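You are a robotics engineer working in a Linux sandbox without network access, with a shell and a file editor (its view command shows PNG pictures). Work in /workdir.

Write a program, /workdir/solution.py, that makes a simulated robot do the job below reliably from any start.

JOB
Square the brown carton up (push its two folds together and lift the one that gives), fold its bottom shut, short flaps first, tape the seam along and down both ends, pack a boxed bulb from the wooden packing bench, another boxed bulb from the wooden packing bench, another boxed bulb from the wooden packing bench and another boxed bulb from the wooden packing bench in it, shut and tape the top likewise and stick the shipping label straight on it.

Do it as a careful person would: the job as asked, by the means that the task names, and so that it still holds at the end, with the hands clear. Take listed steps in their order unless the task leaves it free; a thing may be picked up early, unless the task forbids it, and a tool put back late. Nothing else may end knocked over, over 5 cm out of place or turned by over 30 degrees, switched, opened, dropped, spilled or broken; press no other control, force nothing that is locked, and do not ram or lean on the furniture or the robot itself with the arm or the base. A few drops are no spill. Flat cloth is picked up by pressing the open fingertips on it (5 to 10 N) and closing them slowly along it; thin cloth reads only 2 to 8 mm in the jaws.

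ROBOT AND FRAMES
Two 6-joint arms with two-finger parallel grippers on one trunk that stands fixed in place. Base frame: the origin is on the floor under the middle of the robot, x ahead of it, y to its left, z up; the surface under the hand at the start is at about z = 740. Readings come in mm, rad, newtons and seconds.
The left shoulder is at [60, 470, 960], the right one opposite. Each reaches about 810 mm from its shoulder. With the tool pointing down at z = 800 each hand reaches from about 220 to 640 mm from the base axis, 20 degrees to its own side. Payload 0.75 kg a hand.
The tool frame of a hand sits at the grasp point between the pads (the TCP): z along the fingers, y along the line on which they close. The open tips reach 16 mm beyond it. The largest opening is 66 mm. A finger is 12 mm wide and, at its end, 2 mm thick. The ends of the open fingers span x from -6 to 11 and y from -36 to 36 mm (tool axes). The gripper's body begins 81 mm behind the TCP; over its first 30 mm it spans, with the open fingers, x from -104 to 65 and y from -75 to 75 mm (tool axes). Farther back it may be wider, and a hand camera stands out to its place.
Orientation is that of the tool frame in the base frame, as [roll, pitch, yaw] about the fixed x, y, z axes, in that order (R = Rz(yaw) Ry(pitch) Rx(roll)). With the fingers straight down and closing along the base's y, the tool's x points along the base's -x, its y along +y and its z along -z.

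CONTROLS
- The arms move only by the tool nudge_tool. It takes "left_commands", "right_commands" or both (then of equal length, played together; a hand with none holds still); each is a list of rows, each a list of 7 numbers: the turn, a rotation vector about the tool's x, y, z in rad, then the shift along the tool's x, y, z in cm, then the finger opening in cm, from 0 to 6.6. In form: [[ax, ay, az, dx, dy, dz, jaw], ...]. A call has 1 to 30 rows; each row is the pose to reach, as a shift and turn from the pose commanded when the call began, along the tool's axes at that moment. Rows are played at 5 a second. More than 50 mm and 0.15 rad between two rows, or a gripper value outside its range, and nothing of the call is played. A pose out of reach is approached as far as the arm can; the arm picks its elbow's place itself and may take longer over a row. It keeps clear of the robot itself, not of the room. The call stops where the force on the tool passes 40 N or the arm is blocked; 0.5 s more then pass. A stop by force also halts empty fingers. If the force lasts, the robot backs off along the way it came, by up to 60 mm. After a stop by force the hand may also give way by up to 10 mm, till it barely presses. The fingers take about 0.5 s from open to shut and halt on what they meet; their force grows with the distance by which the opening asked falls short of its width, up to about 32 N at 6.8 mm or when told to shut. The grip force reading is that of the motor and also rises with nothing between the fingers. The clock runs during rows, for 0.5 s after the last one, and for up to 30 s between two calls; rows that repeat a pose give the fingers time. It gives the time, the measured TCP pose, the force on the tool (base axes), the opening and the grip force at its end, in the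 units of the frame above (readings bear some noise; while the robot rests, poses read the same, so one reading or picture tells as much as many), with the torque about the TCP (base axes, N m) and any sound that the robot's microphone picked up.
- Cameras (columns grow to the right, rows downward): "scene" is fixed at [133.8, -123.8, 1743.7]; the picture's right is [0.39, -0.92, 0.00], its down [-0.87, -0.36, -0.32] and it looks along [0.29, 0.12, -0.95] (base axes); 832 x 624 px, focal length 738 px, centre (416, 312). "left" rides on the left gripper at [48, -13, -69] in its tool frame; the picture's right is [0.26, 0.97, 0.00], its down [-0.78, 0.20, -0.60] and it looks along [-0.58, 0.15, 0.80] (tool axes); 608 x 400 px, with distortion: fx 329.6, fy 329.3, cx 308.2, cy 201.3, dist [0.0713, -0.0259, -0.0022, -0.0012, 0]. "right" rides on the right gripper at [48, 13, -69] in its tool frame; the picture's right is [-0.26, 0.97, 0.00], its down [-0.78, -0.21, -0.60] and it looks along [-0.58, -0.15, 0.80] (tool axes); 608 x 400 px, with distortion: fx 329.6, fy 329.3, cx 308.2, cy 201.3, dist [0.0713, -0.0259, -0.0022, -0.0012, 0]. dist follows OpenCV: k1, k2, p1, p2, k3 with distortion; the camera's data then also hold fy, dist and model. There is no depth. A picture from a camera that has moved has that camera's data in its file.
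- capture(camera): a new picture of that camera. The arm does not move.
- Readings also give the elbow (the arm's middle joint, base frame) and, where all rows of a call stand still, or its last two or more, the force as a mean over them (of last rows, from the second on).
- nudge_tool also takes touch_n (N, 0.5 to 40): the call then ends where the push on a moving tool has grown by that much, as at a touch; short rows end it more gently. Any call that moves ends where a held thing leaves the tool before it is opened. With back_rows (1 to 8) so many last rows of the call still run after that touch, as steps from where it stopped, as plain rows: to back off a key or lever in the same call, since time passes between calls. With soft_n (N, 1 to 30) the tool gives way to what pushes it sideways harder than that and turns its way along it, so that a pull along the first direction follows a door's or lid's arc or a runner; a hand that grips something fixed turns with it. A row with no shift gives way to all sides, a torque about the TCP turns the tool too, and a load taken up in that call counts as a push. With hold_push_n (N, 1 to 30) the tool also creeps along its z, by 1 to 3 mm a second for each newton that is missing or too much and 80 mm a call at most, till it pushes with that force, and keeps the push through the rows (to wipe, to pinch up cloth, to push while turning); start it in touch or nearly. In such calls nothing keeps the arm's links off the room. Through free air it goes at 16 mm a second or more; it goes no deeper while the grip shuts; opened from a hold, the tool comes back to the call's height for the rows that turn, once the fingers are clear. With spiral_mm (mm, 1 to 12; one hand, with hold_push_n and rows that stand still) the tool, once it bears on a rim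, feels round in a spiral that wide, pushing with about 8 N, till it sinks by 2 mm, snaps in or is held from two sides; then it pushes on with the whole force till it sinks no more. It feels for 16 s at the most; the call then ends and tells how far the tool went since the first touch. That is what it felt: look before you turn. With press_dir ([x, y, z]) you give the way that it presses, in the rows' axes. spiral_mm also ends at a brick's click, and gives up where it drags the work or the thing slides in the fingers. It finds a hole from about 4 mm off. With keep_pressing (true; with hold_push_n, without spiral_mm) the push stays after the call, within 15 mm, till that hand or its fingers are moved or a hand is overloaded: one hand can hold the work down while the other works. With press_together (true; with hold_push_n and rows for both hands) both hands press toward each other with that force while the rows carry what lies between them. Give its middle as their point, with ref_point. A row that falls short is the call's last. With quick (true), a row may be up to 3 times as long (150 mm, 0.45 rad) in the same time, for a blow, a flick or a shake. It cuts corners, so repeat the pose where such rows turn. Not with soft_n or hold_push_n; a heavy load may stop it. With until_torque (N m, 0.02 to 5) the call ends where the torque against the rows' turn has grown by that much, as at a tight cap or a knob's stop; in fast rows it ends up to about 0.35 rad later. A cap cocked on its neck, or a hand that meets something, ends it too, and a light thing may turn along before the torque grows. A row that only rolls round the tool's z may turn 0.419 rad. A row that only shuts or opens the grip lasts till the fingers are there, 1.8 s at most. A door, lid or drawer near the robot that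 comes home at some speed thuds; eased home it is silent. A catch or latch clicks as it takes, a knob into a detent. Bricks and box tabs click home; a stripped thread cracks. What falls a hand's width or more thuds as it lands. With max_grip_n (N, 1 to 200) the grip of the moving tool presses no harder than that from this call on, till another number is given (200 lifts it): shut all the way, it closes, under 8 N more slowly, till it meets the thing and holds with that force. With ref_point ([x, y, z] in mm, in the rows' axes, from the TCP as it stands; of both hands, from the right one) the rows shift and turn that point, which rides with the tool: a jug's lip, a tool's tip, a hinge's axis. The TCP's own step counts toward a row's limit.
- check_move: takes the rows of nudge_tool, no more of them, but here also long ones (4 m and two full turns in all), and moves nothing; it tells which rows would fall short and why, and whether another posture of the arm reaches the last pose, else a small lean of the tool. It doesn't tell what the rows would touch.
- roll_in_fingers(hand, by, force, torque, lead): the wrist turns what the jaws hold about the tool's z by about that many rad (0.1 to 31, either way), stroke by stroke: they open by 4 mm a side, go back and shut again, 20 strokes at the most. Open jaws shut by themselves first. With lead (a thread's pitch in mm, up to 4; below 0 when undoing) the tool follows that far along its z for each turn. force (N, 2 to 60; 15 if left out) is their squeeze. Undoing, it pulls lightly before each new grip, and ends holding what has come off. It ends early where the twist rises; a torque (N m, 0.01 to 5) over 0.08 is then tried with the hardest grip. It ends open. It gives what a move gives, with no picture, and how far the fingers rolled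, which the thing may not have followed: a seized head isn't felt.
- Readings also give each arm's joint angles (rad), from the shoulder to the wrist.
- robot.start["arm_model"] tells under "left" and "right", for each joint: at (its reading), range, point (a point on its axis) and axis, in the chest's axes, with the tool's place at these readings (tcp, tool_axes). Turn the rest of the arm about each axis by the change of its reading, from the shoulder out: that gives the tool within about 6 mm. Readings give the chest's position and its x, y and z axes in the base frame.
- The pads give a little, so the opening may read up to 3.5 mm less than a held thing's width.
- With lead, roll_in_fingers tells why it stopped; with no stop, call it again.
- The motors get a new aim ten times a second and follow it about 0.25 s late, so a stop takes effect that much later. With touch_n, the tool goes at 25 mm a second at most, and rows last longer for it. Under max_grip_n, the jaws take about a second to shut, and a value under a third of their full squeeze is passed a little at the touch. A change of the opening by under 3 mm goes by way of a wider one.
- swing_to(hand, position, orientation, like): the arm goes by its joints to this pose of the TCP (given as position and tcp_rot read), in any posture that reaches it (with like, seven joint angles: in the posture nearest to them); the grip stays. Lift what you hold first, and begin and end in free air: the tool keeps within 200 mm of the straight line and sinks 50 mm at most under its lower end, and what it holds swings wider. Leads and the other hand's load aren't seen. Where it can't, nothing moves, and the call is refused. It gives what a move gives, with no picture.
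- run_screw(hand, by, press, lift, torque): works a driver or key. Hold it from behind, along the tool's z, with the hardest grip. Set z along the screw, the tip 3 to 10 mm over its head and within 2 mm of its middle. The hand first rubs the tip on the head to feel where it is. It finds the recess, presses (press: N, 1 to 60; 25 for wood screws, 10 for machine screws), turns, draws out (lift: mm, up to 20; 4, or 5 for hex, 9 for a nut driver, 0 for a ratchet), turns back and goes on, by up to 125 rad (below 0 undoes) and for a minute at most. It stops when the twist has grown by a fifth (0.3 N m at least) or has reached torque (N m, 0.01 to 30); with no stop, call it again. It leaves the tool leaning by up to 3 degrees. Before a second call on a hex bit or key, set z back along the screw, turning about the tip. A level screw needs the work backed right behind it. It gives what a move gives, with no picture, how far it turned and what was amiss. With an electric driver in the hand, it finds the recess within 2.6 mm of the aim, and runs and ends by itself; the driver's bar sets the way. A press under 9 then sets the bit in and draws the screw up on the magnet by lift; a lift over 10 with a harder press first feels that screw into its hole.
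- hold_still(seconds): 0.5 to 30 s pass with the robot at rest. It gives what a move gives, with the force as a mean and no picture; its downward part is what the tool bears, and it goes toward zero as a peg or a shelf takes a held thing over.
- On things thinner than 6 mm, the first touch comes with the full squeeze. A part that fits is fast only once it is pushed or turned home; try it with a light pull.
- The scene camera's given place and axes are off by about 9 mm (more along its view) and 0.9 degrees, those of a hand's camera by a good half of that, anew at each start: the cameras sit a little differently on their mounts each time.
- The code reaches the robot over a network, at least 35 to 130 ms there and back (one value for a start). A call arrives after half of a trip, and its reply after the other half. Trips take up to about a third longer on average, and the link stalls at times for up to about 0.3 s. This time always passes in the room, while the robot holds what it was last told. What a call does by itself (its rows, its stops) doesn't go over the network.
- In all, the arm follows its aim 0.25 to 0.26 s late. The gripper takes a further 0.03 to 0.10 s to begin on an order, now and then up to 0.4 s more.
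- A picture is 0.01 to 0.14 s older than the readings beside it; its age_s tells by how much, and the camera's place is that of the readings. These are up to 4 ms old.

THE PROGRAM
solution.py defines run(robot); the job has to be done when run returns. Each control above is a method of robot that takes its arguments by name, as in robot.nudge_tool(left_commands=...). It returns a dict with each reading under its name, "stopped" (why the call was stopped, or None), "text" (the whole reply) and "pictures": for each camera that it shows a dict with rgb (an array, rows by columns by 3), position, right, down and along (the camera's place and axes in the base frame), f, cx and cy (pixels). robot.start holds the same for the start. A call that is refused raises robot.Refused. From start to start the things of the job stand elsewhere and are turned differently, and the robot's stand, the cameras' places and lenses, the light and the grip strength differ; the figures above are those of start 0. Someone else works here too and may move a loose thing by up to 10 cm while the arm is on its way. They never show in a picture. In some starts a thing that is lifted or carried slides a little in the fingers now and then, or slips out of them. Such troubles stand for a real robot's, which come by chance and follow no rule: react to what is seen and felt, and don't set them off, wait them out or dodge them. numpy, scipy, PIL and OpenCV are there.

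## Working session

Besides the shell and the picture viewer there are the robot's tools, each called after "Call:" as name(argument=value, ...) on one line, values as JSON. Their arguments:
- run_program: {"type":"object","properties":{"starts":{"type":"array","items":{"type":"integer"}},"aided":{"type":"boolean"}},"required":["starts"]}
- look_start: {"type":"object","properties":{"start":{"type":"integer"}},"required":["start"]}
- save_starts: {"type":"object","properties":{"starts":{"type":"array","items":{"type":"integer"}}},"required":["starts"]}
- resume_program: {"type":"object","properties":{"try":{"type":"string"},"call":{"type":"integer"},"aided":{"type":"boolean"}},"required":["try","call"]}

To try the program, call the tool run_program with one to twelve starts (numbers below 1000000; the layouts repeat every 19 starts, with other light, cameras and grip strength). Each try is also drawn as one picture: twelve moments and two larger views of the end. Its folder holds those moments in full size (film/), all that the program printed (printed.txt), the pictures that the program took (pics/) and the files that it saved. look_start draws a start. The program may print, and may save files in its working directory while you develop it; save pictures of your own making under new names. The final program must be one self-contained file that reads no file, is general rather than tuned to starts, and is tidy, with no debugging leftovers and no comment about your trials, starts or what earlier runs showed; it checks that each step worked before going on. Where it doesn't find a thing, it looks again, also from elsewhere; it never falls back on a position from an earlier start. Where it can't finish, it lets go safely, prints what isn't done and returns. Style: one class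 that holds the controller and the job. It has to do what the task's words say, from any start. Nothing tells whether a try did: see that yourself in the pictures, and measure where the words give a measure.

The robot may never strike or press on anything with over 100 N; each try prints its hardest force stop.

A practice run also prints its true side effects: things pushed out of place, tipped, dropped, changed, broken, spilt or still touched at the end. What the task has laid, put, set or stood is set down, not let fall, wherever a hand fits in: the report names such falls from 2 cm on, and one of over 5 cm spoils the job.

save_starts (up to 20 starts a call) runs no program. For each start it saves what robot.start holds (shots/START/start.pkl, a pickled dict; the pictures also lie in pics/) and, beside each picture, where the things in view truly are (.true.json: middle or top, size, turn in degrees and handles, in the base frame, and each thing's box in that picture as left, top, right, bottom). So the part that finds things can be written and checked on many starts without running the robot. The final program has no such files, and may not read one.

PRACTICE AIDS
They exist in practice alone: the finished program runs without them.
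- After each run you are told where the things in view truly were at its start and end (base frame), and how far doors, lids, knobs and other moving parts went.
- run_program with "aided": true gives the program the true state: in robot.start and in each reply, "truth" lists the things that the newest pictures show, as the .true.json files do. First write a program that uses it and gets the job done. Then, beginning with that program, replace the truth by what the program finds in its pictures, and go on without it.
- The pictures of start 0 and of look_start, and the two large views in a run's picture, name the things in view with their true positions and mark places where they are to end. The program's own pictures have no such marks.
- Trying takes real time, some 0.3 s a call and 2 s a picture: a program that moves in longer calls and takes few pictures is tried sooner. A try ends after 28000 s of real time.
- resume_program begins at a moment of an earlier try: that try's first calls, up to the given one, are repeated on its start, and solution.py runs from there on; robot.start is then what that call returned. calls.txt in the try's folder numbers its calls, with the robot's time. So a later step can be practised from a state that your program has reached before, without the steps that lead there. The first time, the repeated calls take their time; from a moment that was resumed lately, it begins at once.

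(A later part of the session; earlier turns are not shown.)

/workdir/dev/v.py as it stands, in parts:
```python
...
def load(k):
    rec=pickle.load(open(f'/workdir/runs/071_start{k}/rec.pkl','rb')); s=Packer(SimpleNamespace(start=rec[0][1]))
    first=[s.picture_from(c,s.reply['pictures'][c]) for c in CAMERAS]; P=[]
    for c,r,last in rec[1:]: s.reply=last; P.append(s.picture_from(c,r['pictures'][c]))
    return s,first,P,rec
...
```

```bash
cd /workdir/src; cat f_tape.py g_label.py; echo -----; cat h.py; echo ------; cat t1.py t4.py
```

```text
    # ------------------------------------------------------------------ the tape gun

    def gun_arc(self, hang):
        """Tool poses that raise the lying gun's handle about its nose, lift it off and draw it near.

        The nose is first dragged nearer where the arm would not reach, and the hand is twisted a
        little against the handle where the wrist would be at its stop.
        """
        nose, grip = pose([ROLLER_RADIUS, 0, -29]), place(self.held, 9 * Z)
        for drag in range(0, 181, 30):
            guns = [self.gun @ pose(-drag * X * (angle > 0)) @ nose @ pose(R=turn(Y, angle)) @ inverse(nose)
                    for angle in np.linspace(0, hang, 8)]
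            points = [place(gun, grip) + 9 * Z for gun in guns]
            points += [points[-1] + 40 * Z, [self.near_edge + 145, min(points[-1][1], -560), points[-1][2] + 80]]
            for twist in sorted(range(-14, 15), key=abs):
                R = (self.gun @ gun_grasp(0))[:3, :3] @ turn(Z, twist)
                arc = [pose(p, R) for p in points]
                angles = [solve("right", T, 0.07) for T in arc]
                if all(q is not None and q[2] > 0.75 for q in angles) and np.ptp([q[5] for q in angles]) < 1:
                    return arc
        raise Mishap("the tape gun is out of reach")

    def take_gun(self):
        self.held = gun_grasp(GUN_HANG)
        arc = self.gun_arc(GUN_HANG)
        self.swing({"right": shifted(arc[0], 130 * Z)}, jaw=50)
        self.move("right", arc[0], speed=80)
        self.grip("right", 0)
        self.load["right"] = GUN_WEIGHT / 2, np.zeros(3)
        self.move("right", *arc[1:-2], speed=80)
        self.load["right"] = GUN_WEIGHT, place(inverse(self.held), GUN_MASS_CENTRE)
        self.move("right", *arc[-2:], speed=100)

    def hang(self):
        return np.degrees(np.arctan2(self.held[0, 2], -self.held[2, 2]))

    def beside_carton(self):
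        """Where the hanging gun has room to turn."""
        return pose([self.near_edge + 185, -550, BENCH + 150], self.upright_gun(0, 0, 90)[:3, :3])

    def settle_gun(self):
        """Hold the gun beside the carton and tilt the hand till the gun hangs as the wrist needs."""
        plumb = GUN_HANG - 10
        for attempt in range(6):
            self.swing({"right": self.beside_carton() @ gun_grasp(plumb)}, pace=0.7)
            self.wait(1)
            self.measure_gun()
            if 54 < self.hang() < 77:
                return
            plumb = np.clip(plumb + (9 if self.hang() < GUN_HANG else -9), 30, 80)
        raise Mishap("the tape gun hangs askew in the fingers")

    def upright_gun(self, y, z, lean):
        """The gun with its roller at (y, z) in the carton's middle plane and its handle raised by lean."""
        return self.carton @ pose([-3, y, z], aim(-X, -Y * cos(lean) - Z * sin(lean)))

    def roller(self, y, z, lean, force=(0, 0), play=0):
        """The goal that has the roller at (y, z) in the carton's middle plane, pushing with force.

        A push turns the handle to one end of its play (-1 or 1), so the hand turns ahead by as much.
        """
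        gun = self.upright_gun(y, z, lean)
        T, wrench, jaw = goal(gun @ self.held, self.carton[:3, 1:3] @ force, point=gun[:3, 3])
        return pose(T[:3, 3], turn(gun[:3, 2], HANDLE_PLAY * play) @ T[:3, :3]), wrench, jaw

    def on_top(self, x, y, heading, camera, up=0, force=0):
        """The goal of the left hand with its open fingertips on the shut flaps."""
        back = cos(heading) * X + sin(heading) * Y
        R = aim(-back * cos(37) - Z * sin(37), camera * Z)
        return goal(self.carton @ tips_at([x, y, TOP + 3 + up], R), -force * Z, OPEN)

    def hold_flaps(self):
        """Press both long flaps down with the left hand's open fingertips astride the seam."""
        self.swing({"left": self.on_top(0, 70, 90, -1, 90)[0]}, OPEN)
        self.move("left", self.on_top(0, 70, 90, -1), self.on_top(0, 70, 90, -1, force=13), speed=45)

    def run_tape(self):
        """Roll one strip up the far end, along the seam and down the near end."""
        end, low, r = HALF[1] + CARD / 2, TOP - TAPE_LEG, ROLLER_RADIUS
        on_far, on_top, on_near = ((WALL_PRESS, 0), -1), ((0, -TOP_PRESS), -1), ((-WALL_PRESS, 0), 1)

        def roll(*waypoints, speed=25, spin=0.15):
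            self.move("right", *[self.roller(*waypoint) for waypoint in waypoints], speed=speed, spin=spin)

        roll((-end - 40, TOP - 15, 90), speed=120)
        roll((-end - 25, low, 92), speed=70)
        roll((-end - r, low, 92), (-end - r, low, 92, *on_far))
        self.check()
        roll((-end - r, TOP - 14, 90, *on_far), (-end - r, TOP - 2, 80, *on_far))
        self.check()
        roll((-end - r + 2, TOP + 8, 76, (4.5, -0.5), -1), (-end - 3, TOP + r + 2, 74, (1, -1), -1),
             (-end + 8, TOP + r + 1, 74, (1, -2), -1), speed=10)
        self.check()
        roll((-end + 9, TOP + r, 74, *on_top), (-end + 15, TOP + r, 64, *on_top), speed=10)
        self.check(1)
        roll((-70, TOP + r, 64, *on_top), speed=35)
        self.move("left", self.on_top(0, 70, 90, -1), self.on_top(0, 80, 90, -1, 75), speed=60)
        self.swing({"left": self.on_top(68, 92, 35, 1, 65)[0]})
        self.move("left", self.on_top(56, 74, 35, 1, 15), speed=80)
        self.move("left", self.on_top(56, 74, 35, 1), self.on_top(56, 74, 35, 1, force=12), speed=30)
        self.check(1)
        roll((end - 10, TOP + r, 64, *on_top), speed=35)
        self.check(1)
        roll((end, TOP + r, 64, *on_top), (end + 6, TOP + r - 2, 64, (0, -4), -1), speed=8)
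        self.check()
        roll((end + r + 3, TOP + 2, 63, (0, 0), -1), (end + r + 5, TOP - 6, 56, (0, 0), 0.3), speed=30, spin=0.25)
        self.check()
        roll((end + r + 1, TOP - 15, 54, (-1, 0), 0.5), (end + r, TOP - 20, 52, *on_near), speed=12)
        self.check()
        roll((end + r, TOP - 30, 43, *on_near), (end + r, low, 40, *on_near))
        self.check()
        roll((end + r, low, 60, (-4.5, 0), 1), spin=0.2)
        self.check()
        roll((end + r + 12, low, 62), (end + r + 10, TOP + r + 12, 76), speed=50, spin=0.3)
        self.move("left", self.on_top(56, 74, 35, 1), self.on_top(56, 74, 35, 1, 60), speed=60)
        self.park("left")
        roll((-end - 35, TOP + r + 20, 76), speed=150)
        self.move("right", self.beside_carton() @ self.held)

    def put_gun_back(self):
        """Set the gun's nose down where it lay, then lower the handle about it."""
        arc = self.gun_arc(self.hang())
        self.swing({"right": arc[-1]}, pace=0.7)
        self.move("right", arc[-2], speed=100)
        self.move("right", arc[-3], speed=50)
        self.load["right"] = GUN_WEIGHT / 2, np.zeros(3)
        self.move("right", *arc[-4::-1], speed=70)
        self.load["right"] = None
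        self.grip("right", 50)
        self.move("right", shifted(arc[0], 130 * Z), speed=100)

    # ------------------------------------------------------------------ the label

    def on_label(self, label, along=0, up=0, jaw=None):
        """The left hand's goal with the label's near end between its fingertips."""
        R = aim(X * cos(LABEL_PITCH) - Z * sin(LABEL_PITCH), Y)
        return goal(label @ tips_at([LABEL_PINCH - LABEL[0] + along, 0, up], R), jaw=jaw)

    def take_label(self):
        """Lift the label's free end with one finger, pinch it and peel it off the feeder."""
        self.swing({"left": self.on_label(self.label, -45, 50)[0]}, 30)
        self.move("left", self.on_label(self.label, -25), self.on_label(self.label), speed=50)
        self.move("left", self.on_label(self.label, 0, 2, 14), self.on_label(self.label, 2, 12, 8), speed=15)
        self.note_state()
        self.grip("left", 0)
        self.note_state()
        self.move("left", self.on_label(self.label, 12, 52), speed=30)
        self.move("left", self.on_label(self.label, 5, 130), speed=70)

    def stick_label(self):
        """Lay the label on a flap, far end first; hold it there while the fingers leave; press it on."""
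        across = 35
        label = self.carton @ flat(across, 0, TOP, -90)

        def pressing(x, y, up=0, force=0):
            return self.on_top(across + x, y, 200, -1, up, force)

        def press(x, y):
            self.move("right", pressing(x, y, 14), speed=90)
            self.move("right", pressing(x, y), pressing(x, y, force=12), speed=30)

        self.swing({"left": self.on_label(label, 30, 125)[0], "right": pressing(-120, -90, 60)[0]})
        self.move("left", self.on_label(label, 31, 80), speed=60)
        self.note_state()
        self.move("left", self.on_label(label, 30, 68), speed=15)
        self.note_state()
        self.move("left", *[self.on_label(label, 100 * (1 - cos(a)) + 2, 100 * sin(a)) for a in (35, 25, 15, 8)], speed=25)
        self.note_state()
        press(0, -19)
        self.note_state()
        self.grip("left", 14)
        self.note_state()
        self.move("left", self.on_label(label, -25, 22), speed=20)
        self.note_state()
        self.move("left", self.on_label(label, -70, 70), speed=80)
        self.note_state()
        self.park("left")
        spots = (0, -19), (22, -14), (22, 20), (-26, 12), (-26, -22), (0, 17)
        for last, spot in zip(spots, spots[1:]):
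            self.move("right", pressing(*last, 14), speed=60)
            press(*spot)
        self.move("right", pressing(*spots[-1], 70), speed=80)
-----

# ======================= development harness =======================
from scipy.optimize import least_squares
import pickle, os, sys, traceback
np.set_printoptions(precision=2,suppress=True,linewidth=200)
MOCK=os.getcwd().startswith('/tmp/mock')
_log=sys.stdout if MOCK else open('log.txt','w')
def say(*a): print(*a,file=_log,flush=True)
def f0(v): return '['+' '.join(str(int(round(float(x)))) for x in v)+']'
def hand_points(j):
    P=[]
    for z in (16,0,-25,-50,-80):
        for s in (1,-1):
            for x in (-6,min(6+(16-z)*.34,30)): P.append([x,s*(j/2+2+min((16-z)*.42,25)),z])
    P+=[[x,y,z] for x in (-35,35) for y in (-75,-35,0,35,75) for z in (-81,-105)]
    P+=[[x,y,z] for x in (-104,-70) for y in (-25,25) for z in (-95,-135)]+[[65,y,z] for y in (-30,30) for z in (-69,-120)]
    P+=[[35*cos(a),35*sin(a),z] for a in range(0,360,60) for z in (-150,-200,-235)]
    return np.array(P)
def boxdist(T,half,P):
    d=np.abs(place(inverse(T),P))-half
    return (np.linalg.norm(np.maximum(d,0),axis=1)+np.minimum(d.max(1),0)).min()
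class Dev(Packer):
    QUIET=False; WATCH=('brown carton','shipping label'); AIDED=False
    def __init__(s,robot):
        super().__init__(robot); s.truth={}; s.shown={}; s.states={}; s.tr=[]; s.note(robot.start); s.calls=0
    def keep(s,name=None):
        s.states[round(s.reply['time'],1)]=pickle.dumps({k:v for k,v in s.__dict__.items() if k not in('robot','reply','states','shown','tr','shots') and not k.startswith('_') and not callable(v)})
        pickle.dump(s.states,open('states.pkl','wb'))
    def resume(s,name):
        S=pickle.load(open(f'/workdir/runs/{name}/states.pkl','rb')); s.states={k:v for k,v in S.items() if k<=s.reply['time']+.05}
        s.__dict__.update(pickle.loads(s.states[max(s.states)])); s.note(s.reply)
        if MOCK: s.robot.T=dict(s.sent); s.robot.q={h:solve(h,s.sent[h]) for h in HANDS}; s.reply=s.robot.reply()
    def note(s,r):
        s.tr=r.get('truth',[])
        for t in s.tr:
            if t['name']!='boxed bulb': s.truth[t['name'].replace('brown carton ','')]=t
    def show(s):
        o=[]
        for t in s.tr:
            n=t['name'].replace('brown carton ','')
            if 'now' in t: o.append(f"{''.join(w[0] for w in n.split())}={t['now']:.0f}")
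            elif n in s.WATCH: o.append(f"{n.split()[-1]}{f0(t['centre'])}y{t['yaw']:.0f}t{t['tilt']}")
        key=lambda x:x.split('=')[0].split('[')[0]; o=[x.replace('=-0','=0') for x in sorted(o)]
        new=[x for x in o if s.shown.get(key(x))!=x and key(x) not in('rw','bw')]; s.shown.update({key(x):x for x in o})
        if new and not MOCK: say('   T:',' '.join(new))
    def obstacles(s):
        e=getattr(s,'near_edge',205)+35
        o={'plat':(pose([0,0,800]),[160,420,90])}
        if hasattr(s,'label'):
            o['feeder']=(s.label@pose([14,0,-38]),[72,60,38]); o['leaflet']=(pose([e+305+50+5,-190+s.dy,873],turn(Y,19.7)),[5,210,143])
            fn=[f.name for f in traceback.extract_stack()]
            if 'swing' in fn or 'square' in fn or 'carry' in fn:
                for k,b in s.bulbs.items(): o[f'bulb{k}']=(b,BULB)
                if s.load['right'] is None: o['roll']=(s.gun@pose([-101,60,0]),[50,50,29]); o['handle']=(s.gun@pose([-231,34,0]),[64,11,14])
            if ('swing' in fn or 'take_gun' in fn or 'put_gun_back' in fn) and hasattr(s,'carton'): o['carton']=(s.carton,[82,122,getattr(s,'ext',136)])
        return o
    def play(s,steps,**kw):
        for h in steps[0]:
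            for i,st in enumerate(steps):
                if solve(h,st[h][0]) is None: say('UNREACHABLE',h,i,len(steps),f0(st[h][0][:3,3]),st[h][0][:3,2],'wrist',np.linalg.norm(place(st[h][0],-200*Z)-[60,470*SIDE[h],960]).round()); break
        if MOCK:
            o=[]
            for h in steps[0]:
                Q=np.array([solve(h,st[h][0]) for st in steps if solve(h,st[h][0]) is not None]).reshape(-1,6)
                if len(Q) and (np.abs(np.diff(Q,axis=0)).max(initial=0)>.5 or (Q-JOINT_LOW).min()<.06 or (JOINT_HIGH-Q).min()<.06 or Q[:,4].min()<.15 or Q[:,2].min()<.45): o.append(f'{h} joints {Q.min(0)} {Q.max(0)}')
                P=np.vstack([place(st[h][0],hand_points(st[h][2] if st[h][2] is not None else s.jaw[h])) for st in steps])
                if s.load[h] is not None: P=np.vstack([P]+[place(st[h][0]@inverse(s.held),GUNP) for st in steps])
                for n,(T,half) in s.obstacles().items():
                    d=boxdist(T,np.array(half),P)
                    if d<10: o.append(f'{h} {n} {d:.0f}')
            if len(steps[0])==2 or True:
                d=min(np.linalg.norm(place(st.get('left',s.target['left'])[0],hand_points(66))[:,None]-place(st.get('right',s.target['right'])[0],hand_points(66)),axis=2).min() for st in steps)
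                if d<35: o.append(f'hands {d:.0f}')
            if o: say('  !',s.where(),'; '.join(o))
        return super().play(steps,**kw)
    def where(s):
        st=[f for f in traceback.extract_stack() if f.name not in('play','follow','move','together','send','swing','where','note_state','grip','<module>','run','_run_code')]
        return f'{st[-1].name}:{st[-1].lineno}' if st else ''
    def send(s,rows,options):
        ok=super().send(rows,options); L=s.reply; s.note(L)
        if not MOCK and not (s.QUIET and ok):
            say(f"t{L['time']:.1f} {s.where()} "+' | '.join(f"{h[0]} {f0(s.tool(h)[:3,3])} e{f0(s.tool(h)[:3,3]-s.aimed(h)[:3,3])} F{f0(L[h+'_ft_force'])} j{L[h+'_opening']}" for h in rows[0]))
            s.show()
        if L['stopped']: say('   STOP',L['stopped'][:120])
        for l in L['text'].split('\n'):
            if l and l!=L["stopped"] and not l.startswith(('left_','right_','time','chest','left joints allow','right joints allow','stops so far')): say('   >>',l[:200])
        s.keep(); return ok
    def cap(s,c='scene'):
        r=s.robot.capture(camera=c); s.note(r); s.show(); return r['pictures'][c]
    def true_carton(s,caps=('scene',)):
        if MOCK: return s.carton
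        W={}
        for c in caps:
            s.cap(c); W.update({t['name']:t for t in s.tr if t['name'].endswith(' wall')})
        obs=np.array([t[k] for t in W.values() for k in ('centre','pivot') if k in t]); C=s.carton
        M=np.array([[x,y,0] for x in (-80,0,80) for y in (-120,0,120) if x or y],float)
        mk=lambda x:pose(C[:3,3]+[x[0],x[1],0],turn(Z,x[2])@C[:3,:3])
        f=lambda x:np.linalg.norm(obs[:,None]-place(mk(x),M),axis=2).min(1)
        r=min((least_squares(f,[a,b,0]) for a in (-40,0,40) for b in (-40,0,40)),key=lambda r:r.cost+1e-3*np.abs(r.x).sum())
        if len(caps)>1: say('   carton',f0(mk(r.x)[:3,3]),round(yaw_of(mk(r.x)),1),'moved',r.x.round(1),'z',obs[:,2].mean().round(1),'res',f(r.x).max().round(1),list(n.split()[2] for n in W))
        s.res=f(r.x).max(); return mk(r.x)
    def ok(s):
        if not MOCK and (s.res>25 or abs(s.truth['left wall']['now']-90)>12): raise Mishap('carton not as expected')
    def find_carton(s,*a,hands=HANDS):
        s.watch(s.carton[:3,3],hands); s.carton=s.true_carton(('scene',*hands))
    def note_state(s):
        if not MOCK: say('  ',s.where(),' | '.join(f"{h[0]} e{f0(s.tool(h)[:3,3]-s.aimed(h)[:3,3])} F{f0(s.reply[h+'_ft_force'])} j{s.opening(h)}" for h in HANDS)); s.cap()
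    def view(s,h,eye,target): s.swing({h:viewpoint(h,np.array(eye,float),np.array(target,float))},OPEN); return s.cap(h)
    def setup(s,k,off=None):
        L={}; exec(open('/workdir/dev/layouts.py').read().replace("__name__=='__main__'","0"),L); o,b=L['things'](k)
        lw=o.get('left wall',o.get('back wall')); yaw=np.degrees(np.arctan2(-lw['axis'][1],-lw['axis'][0]))
        s.blank=flat(*lw['centre'][:2],740,yaw)@pose([0,-120 if 'left wall' in o else 80,0]); s.bench=740
        s.bulbs={i:flat(*t['centre'],t['yaw']) for i,t in enumerate(b)}; t=o['shipping label']; s.label=flat(*t['centre'],t['yaw']+90)
        dx,dy=SHIFT.get(k,(0,0)); s.near_edge=205+dx; s.left_end=390+dy; s.dy=dy
        s.gun=flat(424+dx,-548+dy,769,5)@pose([142,-51,0])
        if off: s.offset={h:np.array(v)/1e3 for h,v in zip(HANDS,off)}
        for h in HANDS: s.synchronise(h)
    def true_gun(s):
        t=s.truth['red tape gun']; T=s.tool('right')
        mk=lambda x:pose(x[3:],turn(X,x[2])@turn(Z,x[1])@gun_grasp(x[0])[:3,:3])
        def f(x):
            G=T@inverse(mk(x))
            return np.r_[place(G,[-142,51,0])-t['centre'],place(G,HANDLE)-t['handles'][0],np.degrees(np.arccos(G[2,2]))-t['tilt'],x[2]*.3,(x[4]-33)*.2]
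        r=least_squares(f,[70,0,0,-220,34,0])
        return mk(r.x),r.x
    def measure_gun(s):
        if MOCK: return
        s.cap(); s.held,x=s.true_gun(); say('   gun in hand',x)
    def check(s,top=0):
        if MOCK: return
        B=s.true_carton(); H,x=s.true_gun(); G=inverse(B)@s.tool('right')@inverse(H)
        say('   c',f0(place(inverse(s.carton),B[:3,3])),round(yaw_of(B)-yaw_of(s.carton),1),'roller',f0(G[:3,3]),'hang,pry,twist',f0(x[:3]),'at',f0(H[:3,3]),'lean',round(np.degrees(np.arctan2(-G[2,0],-G[1,0]))))
        if top and G[2,3]<62: raise Mishap('roller not on top')
SHIFT={10:(0,100),1:(50,-50),5:(50,50),14:(50,50),8:(50,50),13:(50,50),3:(50,50),11:(50,50),2:(50,-50),6:(50,-50),16:(50,-50),17:(50,0),12:(50,0),9:(50,0)}
GUNP=np.array([[-101+53*cos(a),60.5+53*sin(a),z] for a in range(0,360,30) for z in (-28,28)]+[[x,y,z] for x in (11,-60) for y in (-11,11) for z in (-28,28)])
HANDLE=np.array([-236,34,0])
def run(robot):
    s=Dev(robot)
    try: go(s)
    except Mishap as e: say('ABORT',e); say(traceback.format_exc()[-600:]); print('ABORT',e)
------
RESUME='069_start10'; UNTIL='label'
def go(s):
    k=int(os.environ.get('K',10)); s.QUIET=True
    def aside():
        s.watch(np.array([400,0,760.]))
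        for c in (*HANDS,'scene'): s.cap(c)
        for i in sorted(s.bulbs,key=lambda i:-s.bulbs[i][1,3]): s.set_aside(i)
        s.watch(s.blank[:3,3])
        for c in (*HANDS,'scene'): s.cap(c)
    def tape(): s.hold_flaps(); s.ext=58; s.carton=s.true_carton(); s.take_gun(); s.settle_gun(); s.run_tape(); s.put_gun_back()
    def label(): s.take_label(); s.stick_label()
    def press(): s.press_flaps(); s.ext=100
    def roll2(): s.roll_carton(136,58); s.ext=136
    def roll3(): s.roll_carton(136,58); s.carton=s.work_spot(58)
    def pack(i):
        e,sd=((-1,1),(-1,-1),(1,1),(1,-1))[i]; s.pack_bulb(i,e,sd); del s.bulbs[i]
    steps=dict(aside=aside,drag=s.drag_blank,square=s.square,tip=lambda:s.roll_carton(136,136),near1=lambda:s.crease_flap(-1),far1=lambda:s.crease_flap(1),press1=press,
        shift1=lambda:s.shift_carton(s.station(136)),tape1=tape,back=lambda:s.shift_carton(s.work_spot(136)),roll2=roll2,roll3=roll3,spread=s.spread_flaps,
        **{f'pack{i}':(lambda i=i:pack(i)) for i in range(4)},near2=lambda:s.crease_flap(-1),far2=lambda:s.crease_flap(1),press2=press,shift2=lambda:s.shift_carton(s.station(58)),tape2=tape,label=label)
    if RESUME and not MOCK: s.resume(RESUME)
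    else: s.setup(k,None if MOCK else ([14,3,1,-45,-2,-21],[-10,0,0,19,9,-3])); s.step='aside'
    for n in list(steps)[list(steps).index(s.step):]:
        s.step=n; s.keep(); say('==',n,round(s.reply['time'],1)); steps[n]()
        if n not in('aside','drag'): s.find_carton(); s.ok()
        if n==UNTIL and not MOCK: break
    s.step=(list(steps)+['end'])[list(steps).index(n)+1]; s.keep()
SURVEY=[[0.65, 0.04, 1.67, -0.03, 1.64, -0.39], [0.56, -0.39, 2.42, 0.28, 0.53, -1.62], [1.2, 0.39, 1.55, -0.88, 1.05, -1.8], [1.0, 0.78, 0.78, 0.0, 1.55, -0.59],
 [1.07, 0.65, 0.73, 0.08, 1.92, 0.25], [0.67, 0.07, 2.22, 1.67, 0.94, -0.08], [-0.14, 0.39, 1.84, 0.82, 1.88, -0.92], [-0.2, -0.06, 2.27, 1.49, 1.03, 2.05]]
def go(s):
    s.QUIET=True; rec=[('start',s.reply)]
    def cap(c):
        r=s.robot.capture(camera=c); rec.append((c,r,s.reply))
    for h in HANDS: s.synchronise(h)
    s.park(); cap('scene')
    for h in HANDS:
        for q in SURVEY:
            q0=s.angles[h]; P=np.vstack([place(forward(h,q0+(q-q0)*t)[0],hand_outline(66)) for t in np.linspace(0,1,20)])
            if MOCK: say(h,P.min(0),P.max(0))
            s.swing({h:forward(h,np.array(q))[0]},OPEN); cap(h)
        if h=='right': cap('scene')
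        s.park(h)
    s.swing({'right':viewpoint('right',np.array([320,-500,1100.]),np.array([440,-530,740.]))}); cap('right')
    s.swing({'right':viewpoint('right',np.array([400,-330,1050.]),np.array([450,-530,740.]))}); cap('right'); cap('scene')
    pickle.dump(rec,open('rec.pkl','wb'))
```

```bash
cd /workdir/dev; cat v.py; echo ------; cat mock.py; echo -----; cat allk.sh; cat /tmp/v7.py; cat /tmp/v6.py
```

```text
import sys,pickle,glob,json,time,os
S='/workdir/src/'
exec(compile(''.join(open(f).read() for f in [S+'a_head.py']+sorted(glob.glob(S+'a_[i-z]*.py'))+[S+'b_ctrl.py']+sorted(glob.glob(S+'c_*.py'))+[S+'d_job.py',S+'f_tape.py']+sorted(glob.glob(S+'g_*.py'))),'src','exec'))
np.set_printoptions(precision=1,suppress=True,linewidth=200)
L={}; exec(open('/workdir/dev/layouts.py').read().replace("__name__=='__main__'","0"),L)
def truth(k):
    o,b=L['things'](k%19); lw=o.get('left wall',o.get('back wall')); yaw=np.degrees(np.arctan2(-lw['axis'][1],-lw['axis'][0])); t=o['shipping label']
    return flat(*lw['centre'][:2],740,yaw)@pose([0,-120 if 'left wall' in o else 80,0]),[flat(*t['centre'],t['yaw']) for t in b],flat(*t['centre'],t['yaw']+90)
def xyy(T): return np.r_[T[:2,3],yaw_of(T)]
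def draw(p,things,scale=1,crop=None):
    im=cv2.resize(p.rgb[...,::-1],None,fx=scale,fy=scale,interpolation=cv2.INTER_CUBIC if scale>1 else cv2.INTER_AREA); Q=np.vstack([outline(t)[0] for t in things])
    _,P,ac=in_view(p,Q,Q,6); uv=pixels(p,place(inverse(p.pose),P)); miss,cl=nearest_edges(p,uv,ac,2); fr=read(p,p.free,uv)
    for u,m,c,f in zip(uv,miss,cl,fr):
        if f: cv2.circle(im,tuple(int(v) for v in ((u+.5)*scale-.5)*16),int(12*max(scale,1)**.5),(0,255,0) if c>.1 and abs(m)<1.6 else (255,0,255),-1,cv2.LINE_AA,4)
    return im if crop is None else im[int(crop[1]*scale):int(crop[3]*scale),int(crop[0]*scale):int(crop[2]*scale)]
def mont(ims,cols):
    h=max(i.shape[0] for i in ims); w=max(i.shape[1] for i in ims); W=np.zeros((h*((len(ims)+cols-1)//cols),w*cols,3),'u1')
    for j,i in enumerate(ims): W[(j//cols)*h:(j//cols)*h+i.shape[0],(j%cols)*w:(j%cols)*w+i.shape[1]]=i
    cv2.imwrite('/tmp/m.png',W)
def load(k):
    rec=pickle.load(open(f'/workdir/runs/071_start{k}/rec.pkl','rb')); s=Packer(SimpleNamespace(start=rec[0][1]))
    first=[s.picture_from(c,s.reply['pictures'][c]) for c in CAMERAS]; P=[]
    for c,r,last in rec[1:]: s.reply=last; P.append(s.picture_from(c,r['pictures'][c]))
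    return s,first,P,rec
def filepic(s,f):
    d=json.load(open(f[:-4]+'.json')); d['rgb']=cv2.imread(f)[...,::-1].copy(); return s.picture_from(f[:-4].split('_')[-1],d)
def robot_of(k):
    s=Packer(SimpleNamespace(start=pickle.load(open(f'/workdir/shots/{k}/start.pkl','rb'))))
    for c in CAMERAS: s.picture_from(c,s.reply['pictures'][c])
    if os.path.exists(f'/tmp/cal{k}.pkl'): s.error,s.fingers=pickle.load(open(f'/tmp/cal{k}.pkl','rb'))[:2]
    return s
------
# kinematic stand-in: python3 mock.py [start | run:time]
import sys,pickle,os,json,copy,numpy as np
from scipy.spatial.transform import Rotation as Rot
L={}; exec(open('/workdir/dev/lib.py').read().replace("_log=open(","_log=None and open("),L); pose,ik,fk=L['pose'],L['ik'],L['fk']
class Mock:
    class Refused(Exception): pass
    def __init__(s,st,truth):
        s.start=st; st['truth']=s.truth=truth; s.t=st['time']; s.n=0
        s.T={h:pose(st[h+'_position'],Rot.from_euler('xyz',st[h+'_tcp_rot']).as_matrix()) for h in('left','right')}
        s.q={h:np.delete(st[h+'_joint angles'],2) for h in s.T}; s.j={h:st[h+'_opening'] for h in s.T}
    def reply(s,text='',pic=None):
        r={'stopped':None,'text':text,'time':s.t,'truth':s.truth,'pictures':{pic:dict(PICS[pic])} if pic else {}}; s.n+=1
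        for h,T in s.T.items():
            r.update({h+'_position':list(T[:3,3]),h+'_tcp_rot':list(Rot.from_matrix(T[:3,:3]).as_euler('xyz')),h+'_ft_force':[0,0,0],h+'_moment':[0,0,0],h+'_opening':s.j[h],h+'_gripper_force':0,h+'_joint angles':list(np.insert(s.q[h],2,0))})
        return r
    def nudge_tool(s,left_commands=None,right_commands=None,**kw):
        text=''; json.dumps([left_commands,right_commands,kw])
        assert not(left_commands and right_commands) or len(left_commands)==len(right_commands)
        for h,rows in (('left',left_commands),('right',right_commands)):
            if not rows: continue
            assert len(rows)<=30; T0=s.T[h]
            for i,r in enumerate(rows):
                T=T0@pose(np.array(r[3:6])*10,Rot.from_rotvec(r[:3]).as_matrix()); D=L['inv'](s.T[h])@T
                assert np.linalg.norm(D[:3,3])<=50 and np.linalg.norm(L['rotvec'](D[:3,:3]))<=.15 and 0<=r[6]<=6.6,(h,i,D,r)
                qs=ik(h,T); q=min(qs,key=lambda q:np.abs(q-s.q[h]).max()) if qs else None
                if q is None or np.abs(q-s.q[h]).max()>.9: print('MOCK',h,'out of reach',i,T[:3,3].round(),s.q[h].round(2),q); text=h+' hand out of reach'; break
                s.T[h]=T; s.q[h]=q; s.lim=kw.get('max_grip_n',getattr(s,'lim',200)); s.j[h]=max(r[6]*10,47.7*(s.lim==8 and h=='left'))
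        s.t+=.2*len(left_commands or right_commands)+.6
        return s.reply(text)
    def swing_to(s,hand,position,orientation,like=None):
        T=pose(position,Rot.from_euler('xyz',orientation).as_matrix()); ref=np.delete(like,2) if like is not None else s.q[hand]
        s.q[hand]=min(ik(hand,T),key=lambda q:np.abs(q-ref).sum()); s.T[hand]=T; s.t+=3; return s.reply()
    def capture(s,camera): return s.reply(pic=camera)
    def hold_still(s,seconds): s.t+=seconds; return s.reply()
a=sys.argv[1] if len(sys.argv)>1 else '10'
k=a if a.isdigit() else '10'
st=pickle.load(open(f'/workdir/shots/{k}/start.pkl','rb')); PICS=st['pictures']
truth=json.load(open(f'/workdir/shots/{k}/pics/000_scene.true.json'))['things']
if '@' in a: st['time']=float(a[1:])
if ':' in a:
    import glob
    run,t=a.split(':'); rec=pickle.load(open(glob.glob(f'/workdir/runs/{run}_*/rec.pkl')[0],'rb'))
    r=[x for x in (y[1] for y in rec) if x['time']<=float(t)+.1][-1]; st=dict(r,pictures=PICS); truth=r.get('truth',[])
os.makedirs('/tmp/mock',exist_ok=True); os.chdir('/tmp/mock')
G={'__name__':'s'}; exec(compile(open('/workdir/solution.py').read(),'solution.py','exec'),G)
m=Mock(st,truth); G['run'](m); print('mock done',m.n,'calls',round(m.t-st['time']),'s')
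-----
#!/bin/bash
cd /workdir/src; for k in ${@:-$(seq 0 18)}; do echo "K=$k $(K=$k python3 ../dev/mock.py 10 2>&1 | grep -v "^==\|spread_flaps\|take_label.*feeder\|press:.*hands\|stick_label.*hands\|left carton [5-9]" | sed 's/  ! //; s/bulb[0-3]/b/g; s/left /L/g; s/right /R/g' | grep -v "[a-z] \([6-9]\|10\)$" | cut -c1-110 | head -9 | tr '\n' '|')"; done
exec(open('/workdir/dev/v.py').read())
def gs(*d):
    return circle(-101+d[0],60.5+d[1],24+d[2],53+d[3])+circle(-101+d[0],60.5+d[1],26+d[4],35+d[5])+block([64+d[6],11+d[7],14+d[8]],[-231+d[9],34+d[10],d[11]]),gun_shape()[1]
ims=[]
for k in (9,11,14,17,1,6,16):
    s,first,P,rec=load(k); s.error,s.fingers,ths,_=pickle.load(open(f'/tmp/cal{k}.pkl','rb')); P=P[-3:]
    for p in P: p.pose=s.camera_pose(p,s.error[p.camera]); p.free&=~s.fingers.get(p.camera,np.False_); develop(p)
    t=[t for r in rec[1:] for t in r[1]['truth'] if t['name']=='red tape gun']; G=flat(*t[-1]['centre'],t[-1]['yaw'])@pose([142,-51,0]); off=ths[1][1][:3,3]-truth(k)[0][:3,3]
    r=s.search(thing(gun_shape,flat(640,-560,769,0)),P,(190,190),range(-50,51,3)); g=thing(gs,r[0][1],[.1,.1,0,0,0,.3]+[3]*12,[0]*12); print(k,xyy(G),r[0][0],xyy(r[0][1])-xyy(G))
    g.guess=shifted(G,off); g.spread[5]=.01; s.adjust([g],P,(8,6,5,4,3,3,2,2)); print('   ',g.change[6:],round(g.fit,2))
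    if k in(9,14,6):
        for p in P:
            c=pixels(p,place(inverse(p.pose),place(G,[-150,40,0]))); x,y=int(max(c[0]-125,0)),int(max(c[1]-100,0)); ims.append(draw(p,[g],2,(x,y,x+250,y+200)))
mont(ims,3)
exec(open('/workdir/dev/v.py').read())
s=robot_of(10); ims=[]; rng=np.random.default_rng(0)
cases=[('061',88,flat(385,-30,822,0)@pose(R=turn(Y,-90)),(4,0,0,0,0,0)),('066',104,flat(387,14,876,.1),(0,0,0,0,0,0)),('066',123,flat(391,13,876,0),(0,0,36,0,60,60)),('066',139,flat(383,12,876,-.7),(0,0,36,36,60,60)),('066',152,flat(382,12,876,-1.1),(0,0,51,51,70,70)),('066',163,flat(363,-214,876,46),(0,0,51,51,70,70)),
 ('067',241,flat(362,-216,876,45.9),(0,0,90,90,90,90)),('067',263,flat(371,14,822,-.9)@pose(R=turn(Y,90)),(0,0,90,90,90,90)),('067',276,flat(370,15,798,-.3),(0,90,0,0,0,0)),('067',286,flat(369,10,798,-3),(0,90,-21,-21,0,0)),('067',358,flat(369,10,798,-3),(0,90,-21,-21,0,0)),('068',416,flat(362,-212,798,46),(0,90,51,51,70,70)),('070',479,flat(362,-212,798,46),(0,90,90,90,90,90))]
for run,n,T,F in cases:
    d=f'/workdir/runs/{run}_start10/pics/'; P=[develop(filepic(s,d+f)) for f in (f'{n:03d}_left.png',f'{n+1:03d}_right.png',f'{n-1:03d}_scene.png')]
    s.carton=pose(T[:3,3]+[*rng.uniform(-12,12,2),0],turn(Z,rng.uniform(-4,4))@T[:3,:3]); s.folds=F; t0=time.time()
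    c=s.fit_carton(P,24); print(run,n,xyy(pose_of(c))-xyy(T)-[-2.2,1.3,0],(c.more+c.change[6:]).round(),round(c.fit,2),c.count,round(time.time()-t0,1))
    if n in(88,123,163,286,416): ims+=[draw(p,[c],.7) for p in P[:2]]+[draw(P[2],[c],.7,(200,130,808,530))]
mont(ims,3)
```

```bash
cd /workdir; grep -h "gun in hand" runs/06[5-9]*/log.txt runs/070*/log.txt; ls runs/067_start10/pics | sed -n '1,22p' | tr '\n' ' '; python3 - <<'E'
import cv2,numpy as np
a=[cv2.imread(f) for f in ('runs/067_start10/pics/167_right.png','runs/069_start10/pics/420_right.png','runs/069_start10/pics/496_right.png')]
import glob
print(glob.glob('runs/067_start10/pics/16*'))
cv2.imwrite('/tmp/m.png',np.hstack(a[:2]))
E
cat src/t2.py
```

```text
   gun in hand [  86.21   -0.15    0.24 -227.75   34.01  -10.5 ]
   gun in hand [  56.39   -0.02   -0.21 -226.06   32.99  -11.51]
   gun in hand [  83.32   -0.33    0.34 -228.51   33.89  -10.88]
   gun in hand [  67.46   -0.12    0.2  -230.08   32.85  -13.94]
   gun in hand [  76.27   -0.19    0.39 -230.46   33.59  -12.26]
   gun in hand [  75.82    0.52   -0.4  -234.77   32.67  -10.47]
   gun in hand [  76.84    0.34    0.12 -234.95   33.09  -10.16]
   gun in hand [  76.53    0.6    -0.21 -234.53   32.79  -10.49]
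167_right.json 167_right.png 170_scene.json 170_scene.png 178_scene.json 178_scene.png 181_scene.json 181_scene.png 194_scene.json 194_scene.png 197_scene.json 197_scene.png 200_scene.json 200_scene.png 202_scene.json 202_scene.png 204_scene.json 204_scene.png 206_scene.json 206_scene.png 212_scene.json 212_scene.png ['runs/067_start10/pics/167_right.json', 'runs/067_start10/pics/167_right.png']
def go(s):
    s.held=gun_grasp(75); rec=[]
    def mv(h,*g,**k): rec.extend((h,x[0] if isinstance(x,tuple) else x) for x in g)
    s.move=mv; s.swing=lambda d,**k:rec.extend(d.items()); s.carton=np.eye(4); s.park=lambda *a:0; s.run_tape()
    rec+=[('left',s.on_top(0,70,90,-1,80)[0])]+[(h,s.on_end_wall(h,pose([0,0,70]),(10*Z,Z,55),35)[0]) for h in HANDS]
    GP=np.array([[-101+53*cos(a),60.5+53*sin(a),z] for a in range(0,360,30) for z in (-28,28)])
    for edge in (240,265,290):
      for y in (-200,-215,-230):
        R=[]
        for x in [round(.55*edge+228)]:
            for yaw in range(36,56,2):
                m={}; B=flat(x,y,876,yaw)
                for h in HANDS:
                    d=[600-np.linalg.norm(place(B@T,-199.7*Z)-[60,470*SIDE[h],960]) for g,T in rec if g==h]; m[h+str(np.argmin(d))]=min(d)
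                P=np.vstack([np.vstack([place(flat(x,y,z,yaw)@T,hand_points(22)),place(flat(x,y,z,yaw)@T@inverse(s.held),GP)]) for g,T in rec[:3] for z in (876,796)])
                m['leaf']=np.maximum(edge+305+(P[:,2]-740)*.358-P[:,0],P[:,2]-1005).min()
                C=place(B,[[a,b,0] for a in(-82,82) for b in (-122,122)]); m['foot']=C[:,0].min()-edge+80
                R.append((min(m.values()),x,yaw,{k:round(v) for k,v in m.items()}))
        R.sort(key=lambda r:-r[0]); print(edge,y,R[0][1:])
```

View /tmp/m.png

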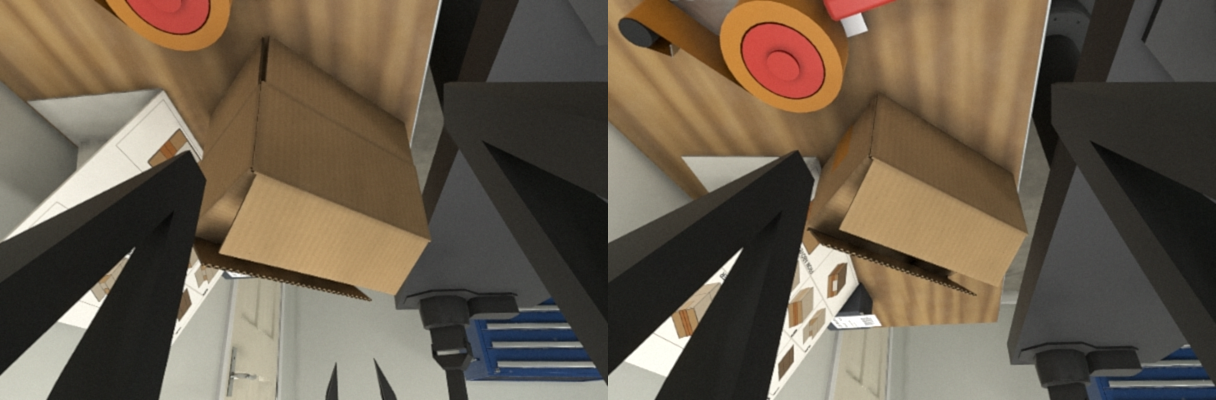

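```bash
cd /workdir; python3 - <<'E'
import glob,json,numpy as np
import re
out=[]
for f in sorted(glob.glob('runs/0[3-7]*/pics/*_right.json')):
    d=json.load(open(f)); 
    out.append((f,d))
print(len(out)); print({k:v for k,v in out[-1][1].items()})
from collections import Counter
print(Counter(f.split('/')[1] for f,d in out))
E
sed -n 1,400p runs/069_start10/calls.txt | tail -3; grep -n "capture" runs/069_start10/calls.txt | tail -32 | cut -c1-60 | tr '\n' ';'; cat runs/069_start10/log.txt | head -40 | cut -c1-170
```

```text
173
{'position': [399.5, -329.2, 1049.2], 'right': [0.9701, 0.2426, -0.0048], 'down': [0.2053, -0.8101, 0.5492], 'along': [0.1293, -0.5338, -0.8357], 'f': 329.6, 'cx': 308.2, 'cy': 201.3, 'fy': 329.3, 'dist': [0.0713, -0.0259, -0.0022, -0.0012, 0], 'model': 'radial', 'age_s': 0.102}
Counter({'050_start0': 15, '050_start10': 15, '050_start3': 15, '071_start1': 11, '071_start11': 11, '071_start14': 11, '071_start16': 11, '071_start17': 11, '071_start6': 11, '071_start9': 11, '067_start10': 10, '061_start10': 7, '066_start10': 6, '068_start10': 5, '064_start10': 4, '041_start10': 3, '069_start10': 3, '070_start10': 3, '049_start0': 1, '049_start10': 1, '049_start16': 1, '049_start3': 1, '051_start10': 1, '055_start10': 1, '060_start10': 1, '062_start10': 1, '063_start10': 1, '065_start10': 1})
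398 954.9 s nudge_tool
399 955.0 s capture
400 956.8 s nudge_tool
342:342 811.6 s capture;348:348 832.0 s capture;352:352 844.5 s capture;353:353 844.7 s capture;354:354 844.8 s capture;362:362 860.9 s capture;363:363 861.1 s capture;364:364 861.2 s capture;367:367 868.5 s capture;377:377 906.2 s capture;381:381 912.5 s capture;383:383 917.0 s capture;385:385 922.9 s capture;387:387 929.1 s capture;393:393 943.2 s capture;395:395 949.2 s capture;397:397 952.4 s capture;399:399 955.0 s capture;401:401 957.0 s capture;403:403 962.0 s capture;405:405 966.3 s capture;420:420 1019.8 s capture;421:421 1019.9 s capture;422:422 1020.1 s capture;425:425 1028.7 s capture;427:427 1030.3 s capture;429:429 1032.1 s capture;431:431 1034.3 s capture;433:433 1036.5 s capture;435:435 1038.5 s capture;436:436 1038.7 s capture;438:438 1043.1 s capture;== tape2 861.2
   T: btf=90 carton[420 -153 797]y-44t90 ftf=90 label[575 215 815]y-90t0 ltf=90 lw=90 rbf=90 rtf=90
   gun in hand [  76.84    0.34    0.12 -234.95   33.09  -10.16]
   >> heard: rip
   c [0 0 0] -0.1 roller [4 -136 2] hang,pry,twist [79 -8 0] at [-235 35 -11] lean 90
   >> heard: rip
   c [0 0 0] -0.1 roller [4 -136 52] hang,pry,twist [79 -8 -1] at [-235 34 -12] lean 79
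   >> heard: rip, rip
   c [0 0 0] -0.1 roller [0 -89 68] hang,pry,twist [77 -1 -1] at [-236 33 -12] lean 79
   c [0 0 0] -0.1 roller [-2 -87 67] hang,pry,twist [77 -1 0] at [-236 34 -12] lean 69
   >> heard: rip
   c [0 0 0] -0.1 roller [-7 -65 68] hang,pry,twist [77 -5 0] at [-235 34 -12] lean 65
   >> heard: rip, rip, rip, rip, rip
   c [0 0 0] -0.1 roller [-6 107 67] hang,pry,twist [77 -7 -1] at [-236 34 -13] lean 63
   c [0 0 0] -0.1 roller [-7 161 54] hang,pry,twist [78 2 0] at [-236 33 -12] lean 72
   T: carton[420 -152 797]y-44t90
   c [0 0 0] -0.1 roller [-1 132 58] hang,pry,twist [78 2 0] at [-236 33 -12] lean 55
   >> heard: rip
   T: carton[420 -153 797]y-44t90
   c [0 0 0] 0.1 roller [5 101 68] hang,pry,twist [77 6 0] at [-244 25 -8] lean 50
   >> heard: rip
   c [0 0 0] 0.1 roller [4 67 69] hang,pry,twist [78 -7 0] at [-237 35 -12] lean 22
   >> heard: rip
   c [0 0 0] 0.1 roller [13 41 68] hang,pry,twist [78 -8 0] at [-237 34 -13] lean 40
   >> heard: snap
   carton [363 -212 798] 46.2 moved [ 0.3 -0.2  0.1] z 797.0 res 2.3 ['left', 'back', 'right']
== label 1019.6
   take_label:715 l e[1 0 0] F[-2 1 1] j29.9 | r e[0 1 3] F[0 0 -1] j65.6
   take_label:717 l e[2 -1 4] F[-12 7 13] j3.1 | r e[0 1 3] F[0 0 -1] j65.6
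   T: label[576 215 819]y-90t0
   take_label:719 l e[0 -1 -1] F[2 0 -3] j0.3 | r e[0 1 3] F[0 -1 0] j65.6
   T: label[577 214 829]y-90t14
   take_label:721 l e[0 -1 -3] F[0 -1 -3] j0.3 | r e[0 1 4] F[1 0 0] j65.6
   T: label[579 215 843]y-90t30
   T: label[568 214 914]y-90t41
   T: label[410 69 926]y-134t43
   T: label[411 68 927]y-134t41
   T: label[410 69 926]y-134t42
ABORT end
      ~~^^^
```

```bash
cd /workdir; cat runs/070_start10/log.txt | grep -v ">>" | head -24 | cut -c1-150; echo; grep -A24 "== tape1" runs/067_start10/log.txt | grep -v ">>" | cut -c1-150; diff src/f_tape.py src_truth_ok/f_tape.py; ls runs/070_start10 runs/070_start10/pics | tr '\n' ' ' | cut -c1-900
```

```text
== tape2 861.2
   T: btf=90 carton[420 -153 797]y-44t90 ftf=90 label[575 215 815]y-90t0 ltf=90 lw=90 rbf=90 rtf=90
   gun in hand [  76.53    0.6    -0.21 -234.53   32.79  -10.49]
   c [0 0 0] -0.1 roller [0 -136 3] hang,pry,twist [78 -7 0] at [-234 34 -12] lean 91
   c [0 0 0] -0.1 roller [0 -135 53] hang,pry,twist [77 -8 -1] at [-234 35 -11] lean 79
   c [0 0 0] -0.1 roller [-2 -92 67] hang,pry,twist [76 -1 0] at [-236 34 -11] lean 79
   c [0 0 0] -0.1 roller [-3 -87 67] hang,pry,twist [76 -1 1] at [-236 33 -12] lean 69
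   c [0 0 0] -0.1 roller [-7 -66 68] hang,pry,twist [77 -4 0] at [-235 33 -12] lean 65
   c [0 0 0] -0.1 roller [-9 108 67] hang,pry,twist [76 -6 0] at [-235 34 -12] lean 63
   c [0 0 0] -0.1 roller [-6 159 54] hang,pry,twist [78 2 0] at [-236 32 -13] lean 72
   c [0 0 0] -0.1 roller [-2 135 55] hang,pry,twist [78 2 0] at [-235 32 -13] lean 55
   c [0 0 0] -0.1 roller [3 136 36] hang,pry,twist [78 10 0] at [-238 33 -13] lean 54
   c [0 0 0] -0.1 roller [3 134 -1] hang,pry,twist [78 10 -1] at [-238 34 -13] lean 42
   c [0 0 0] -0.0 roller [0 142 3] hang,pry,twist [77 10 -3] at [-237 33 -14] lean 61
   carton [362 -212 798] 46.0 moved [-0.  0. -0.] z 797.0 res 1.9 ['left', 'back', 'right']
== label 1019.4
   take_label:717 l e[0 0 -2] F[0 -1 -2] j8.8 | r e[0 0 3] F[1 -1 -1] j66.0
   T: label[576 215 822]y-90t0
   take_label:719 l e[1 -1 0] F[0 -1 0] j0.3 | r e[0 0 3] F[2 0 0] j66.0
   T: label[577 215 825]y-90t1
   stick_label:737 l e[-3 -2 2] F[0 0 1] j0.3 | r e[-1 0 -2] F[1 0 1] j66.0
   T: label[400 -201 905]y-134t42
   stick_label:739 l e[-3 -2 1] F[-1 0 1] j0.3 | r e[-1 0 -2] F[0 -1 1] j66.0
   T: label[399 -200 892]y-134t42

== tape1 302.0
   T: bbf=90 btf=0 carton[306 -274 876]y-44t90 fbf=90 ftf=1 label[575 215 815]y-90t0 lbf=90 ltf=0 lw=90 rbf=90
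   gun in hand [  56.39   -0.02   -0.21 -226.06   32.99  -11.51]
   T: carton[304 -276 876]y-44t90 ftf=3
   gun in hand [  83.32   -0.33    0.34 -228.51   33.89  -10.88]
   T: carton[304 -275 876]y-44t90 ftf=2
   gun in hand [  67.46   -0.12    0.2  -230.08   32.85  -13.94]
   gun in hand [  76.27   -0.19    0.39 -230.46   33.59  -12.26]
   c [-2 0 0] 0.1 roller [6 -136 2] hang,pry,twist [78 -8 0] at [-231 34 -13] lean 91
   T: carton[302 -273 879]y-44t90
   c [-2 4 0] 0.0 roller [5 -137 51] hang,pry,twist [78 -9 0] at [-231 34 -13] lean 79
   T: carton[304 -275 876]y-44t90
   c [-2 1 0] 0.0 roller [4 -109 69] hang,pry,twist [77 -6 0] at [-232 35 -12] lean 75
   c [-2 1 0] 0.0 roller [6 -110 69] hang,pry,twist [78 -6 0] at [-232 35 -13] lean 74
   T: btf=-1
   c [-2 1 0] 0.0 roller [0 -71 69] hang,pry,twist [77 -6 0] at [-231 34 -13] lean 74
   c [-2 1 0] 0.0 roller [-1 109 68] hang,pry,twist [77 -6 0] at [-232 35 -13] lean 72
   c [-2 0 0] 0.1 roller [-2 159 57] hang,pry,twist [77 1 -1] at [-232 33 -13] lean 80
   c [-2 0 0] 0.1 roller [4 133 57] hang,pry,twist [77 1 1] at [-233 33 -14] lean 55
14c14
<             points += [points[-1] + 40 * Z, [self.near_edge + 145, min(points[-1][1], -560), points[-1][2] + 80]]
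---
>             points += [points[-1] + 40 * Z, [self.near_edge + 110, min(points[-1][1], -560), points[-1][2] + 80]]
39c39
<         return pose([self.near_edge + 185, -550, BENCH + 150], self.upright_gun(0, 0, 90)[:3, :3])
---
>         return pose([self.near_edge + 150, -550, self.bench + 150], self.upright_gun(0, 0, 90)[:3, :3])
runs/070_start10: calls.txt film film.png log.txt pics printed.txt solution.py states.pkl  runs/070_start10/pics: 421_right.json 421_right.png 424_scene.json 424_scene.png 434_scene.json 434_scene.png 438_scene.json 438_scene.png 440_scene.json 440_scene.png 442_scene.json 442_scene.png 444_scene.json 444_scene.png 450_scene.json 450_scene.png 452_scene.json 452_scene.png 454_scene.json 454_scene.png 456_scene.json 456_scene.png 458_scene.json 458_scene.png 460_scene.json 460_scene.png 462_scene.json 462_scene.png 478_scene.json 478_scene.png 479_left.json 479_left.png 480_right.json 480_right.png 484_scene.json 484_scene.png 486_scene.json 486_scene.png 491_scene.json 491_scene.png 493_scene.json 493_scene.png 495_scene.json 495_scene.png 498_scene.json 498_scene.png 500_scene.json 500_scene.png 502_scene.json 502_scene.png 504_scene.json 504_scene.png 523_scene.json 523_scene.png 524_l
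```

```bash
cd /workdir; python3 - <<'E'
import cv2,numpy as np
a=cv2.imread('runs/070_start10/pics/421_right.png'); b=cv2.imread('runs/070_start10/pics/424_scene.png')[112:512,224:832]
cv2.imwrite('/tmp/m.png',np.hstack([a,b]))
E
grep -n "capture" runs/070_start10/calls.txt | grep -E "^4[0-3]" | tr '\n' ';'; grep -B1 -A1 "measure_gun" runs/070_start10/solution.py | head -20
```

```text
401:401 958.1 s capture;403:403 962.2 s capture;405:405 966.4 s capture;420:420 1019.6 s capture;421:421 1019.7 s capture;422:422 1019.9 s capture;426:426 1028.5 s capture;428:428 1030.0 s capture;433:433 1038.7 s capture;435:435 1040.5 s capture;437:437 1044.1 s capture;            self.wait(1)
            self.measure_gun()
            if 54 < self.hang() < 77:
--
        return mk(r.x),r.x
    def measure_gun(s):
        if MOCK: return
```

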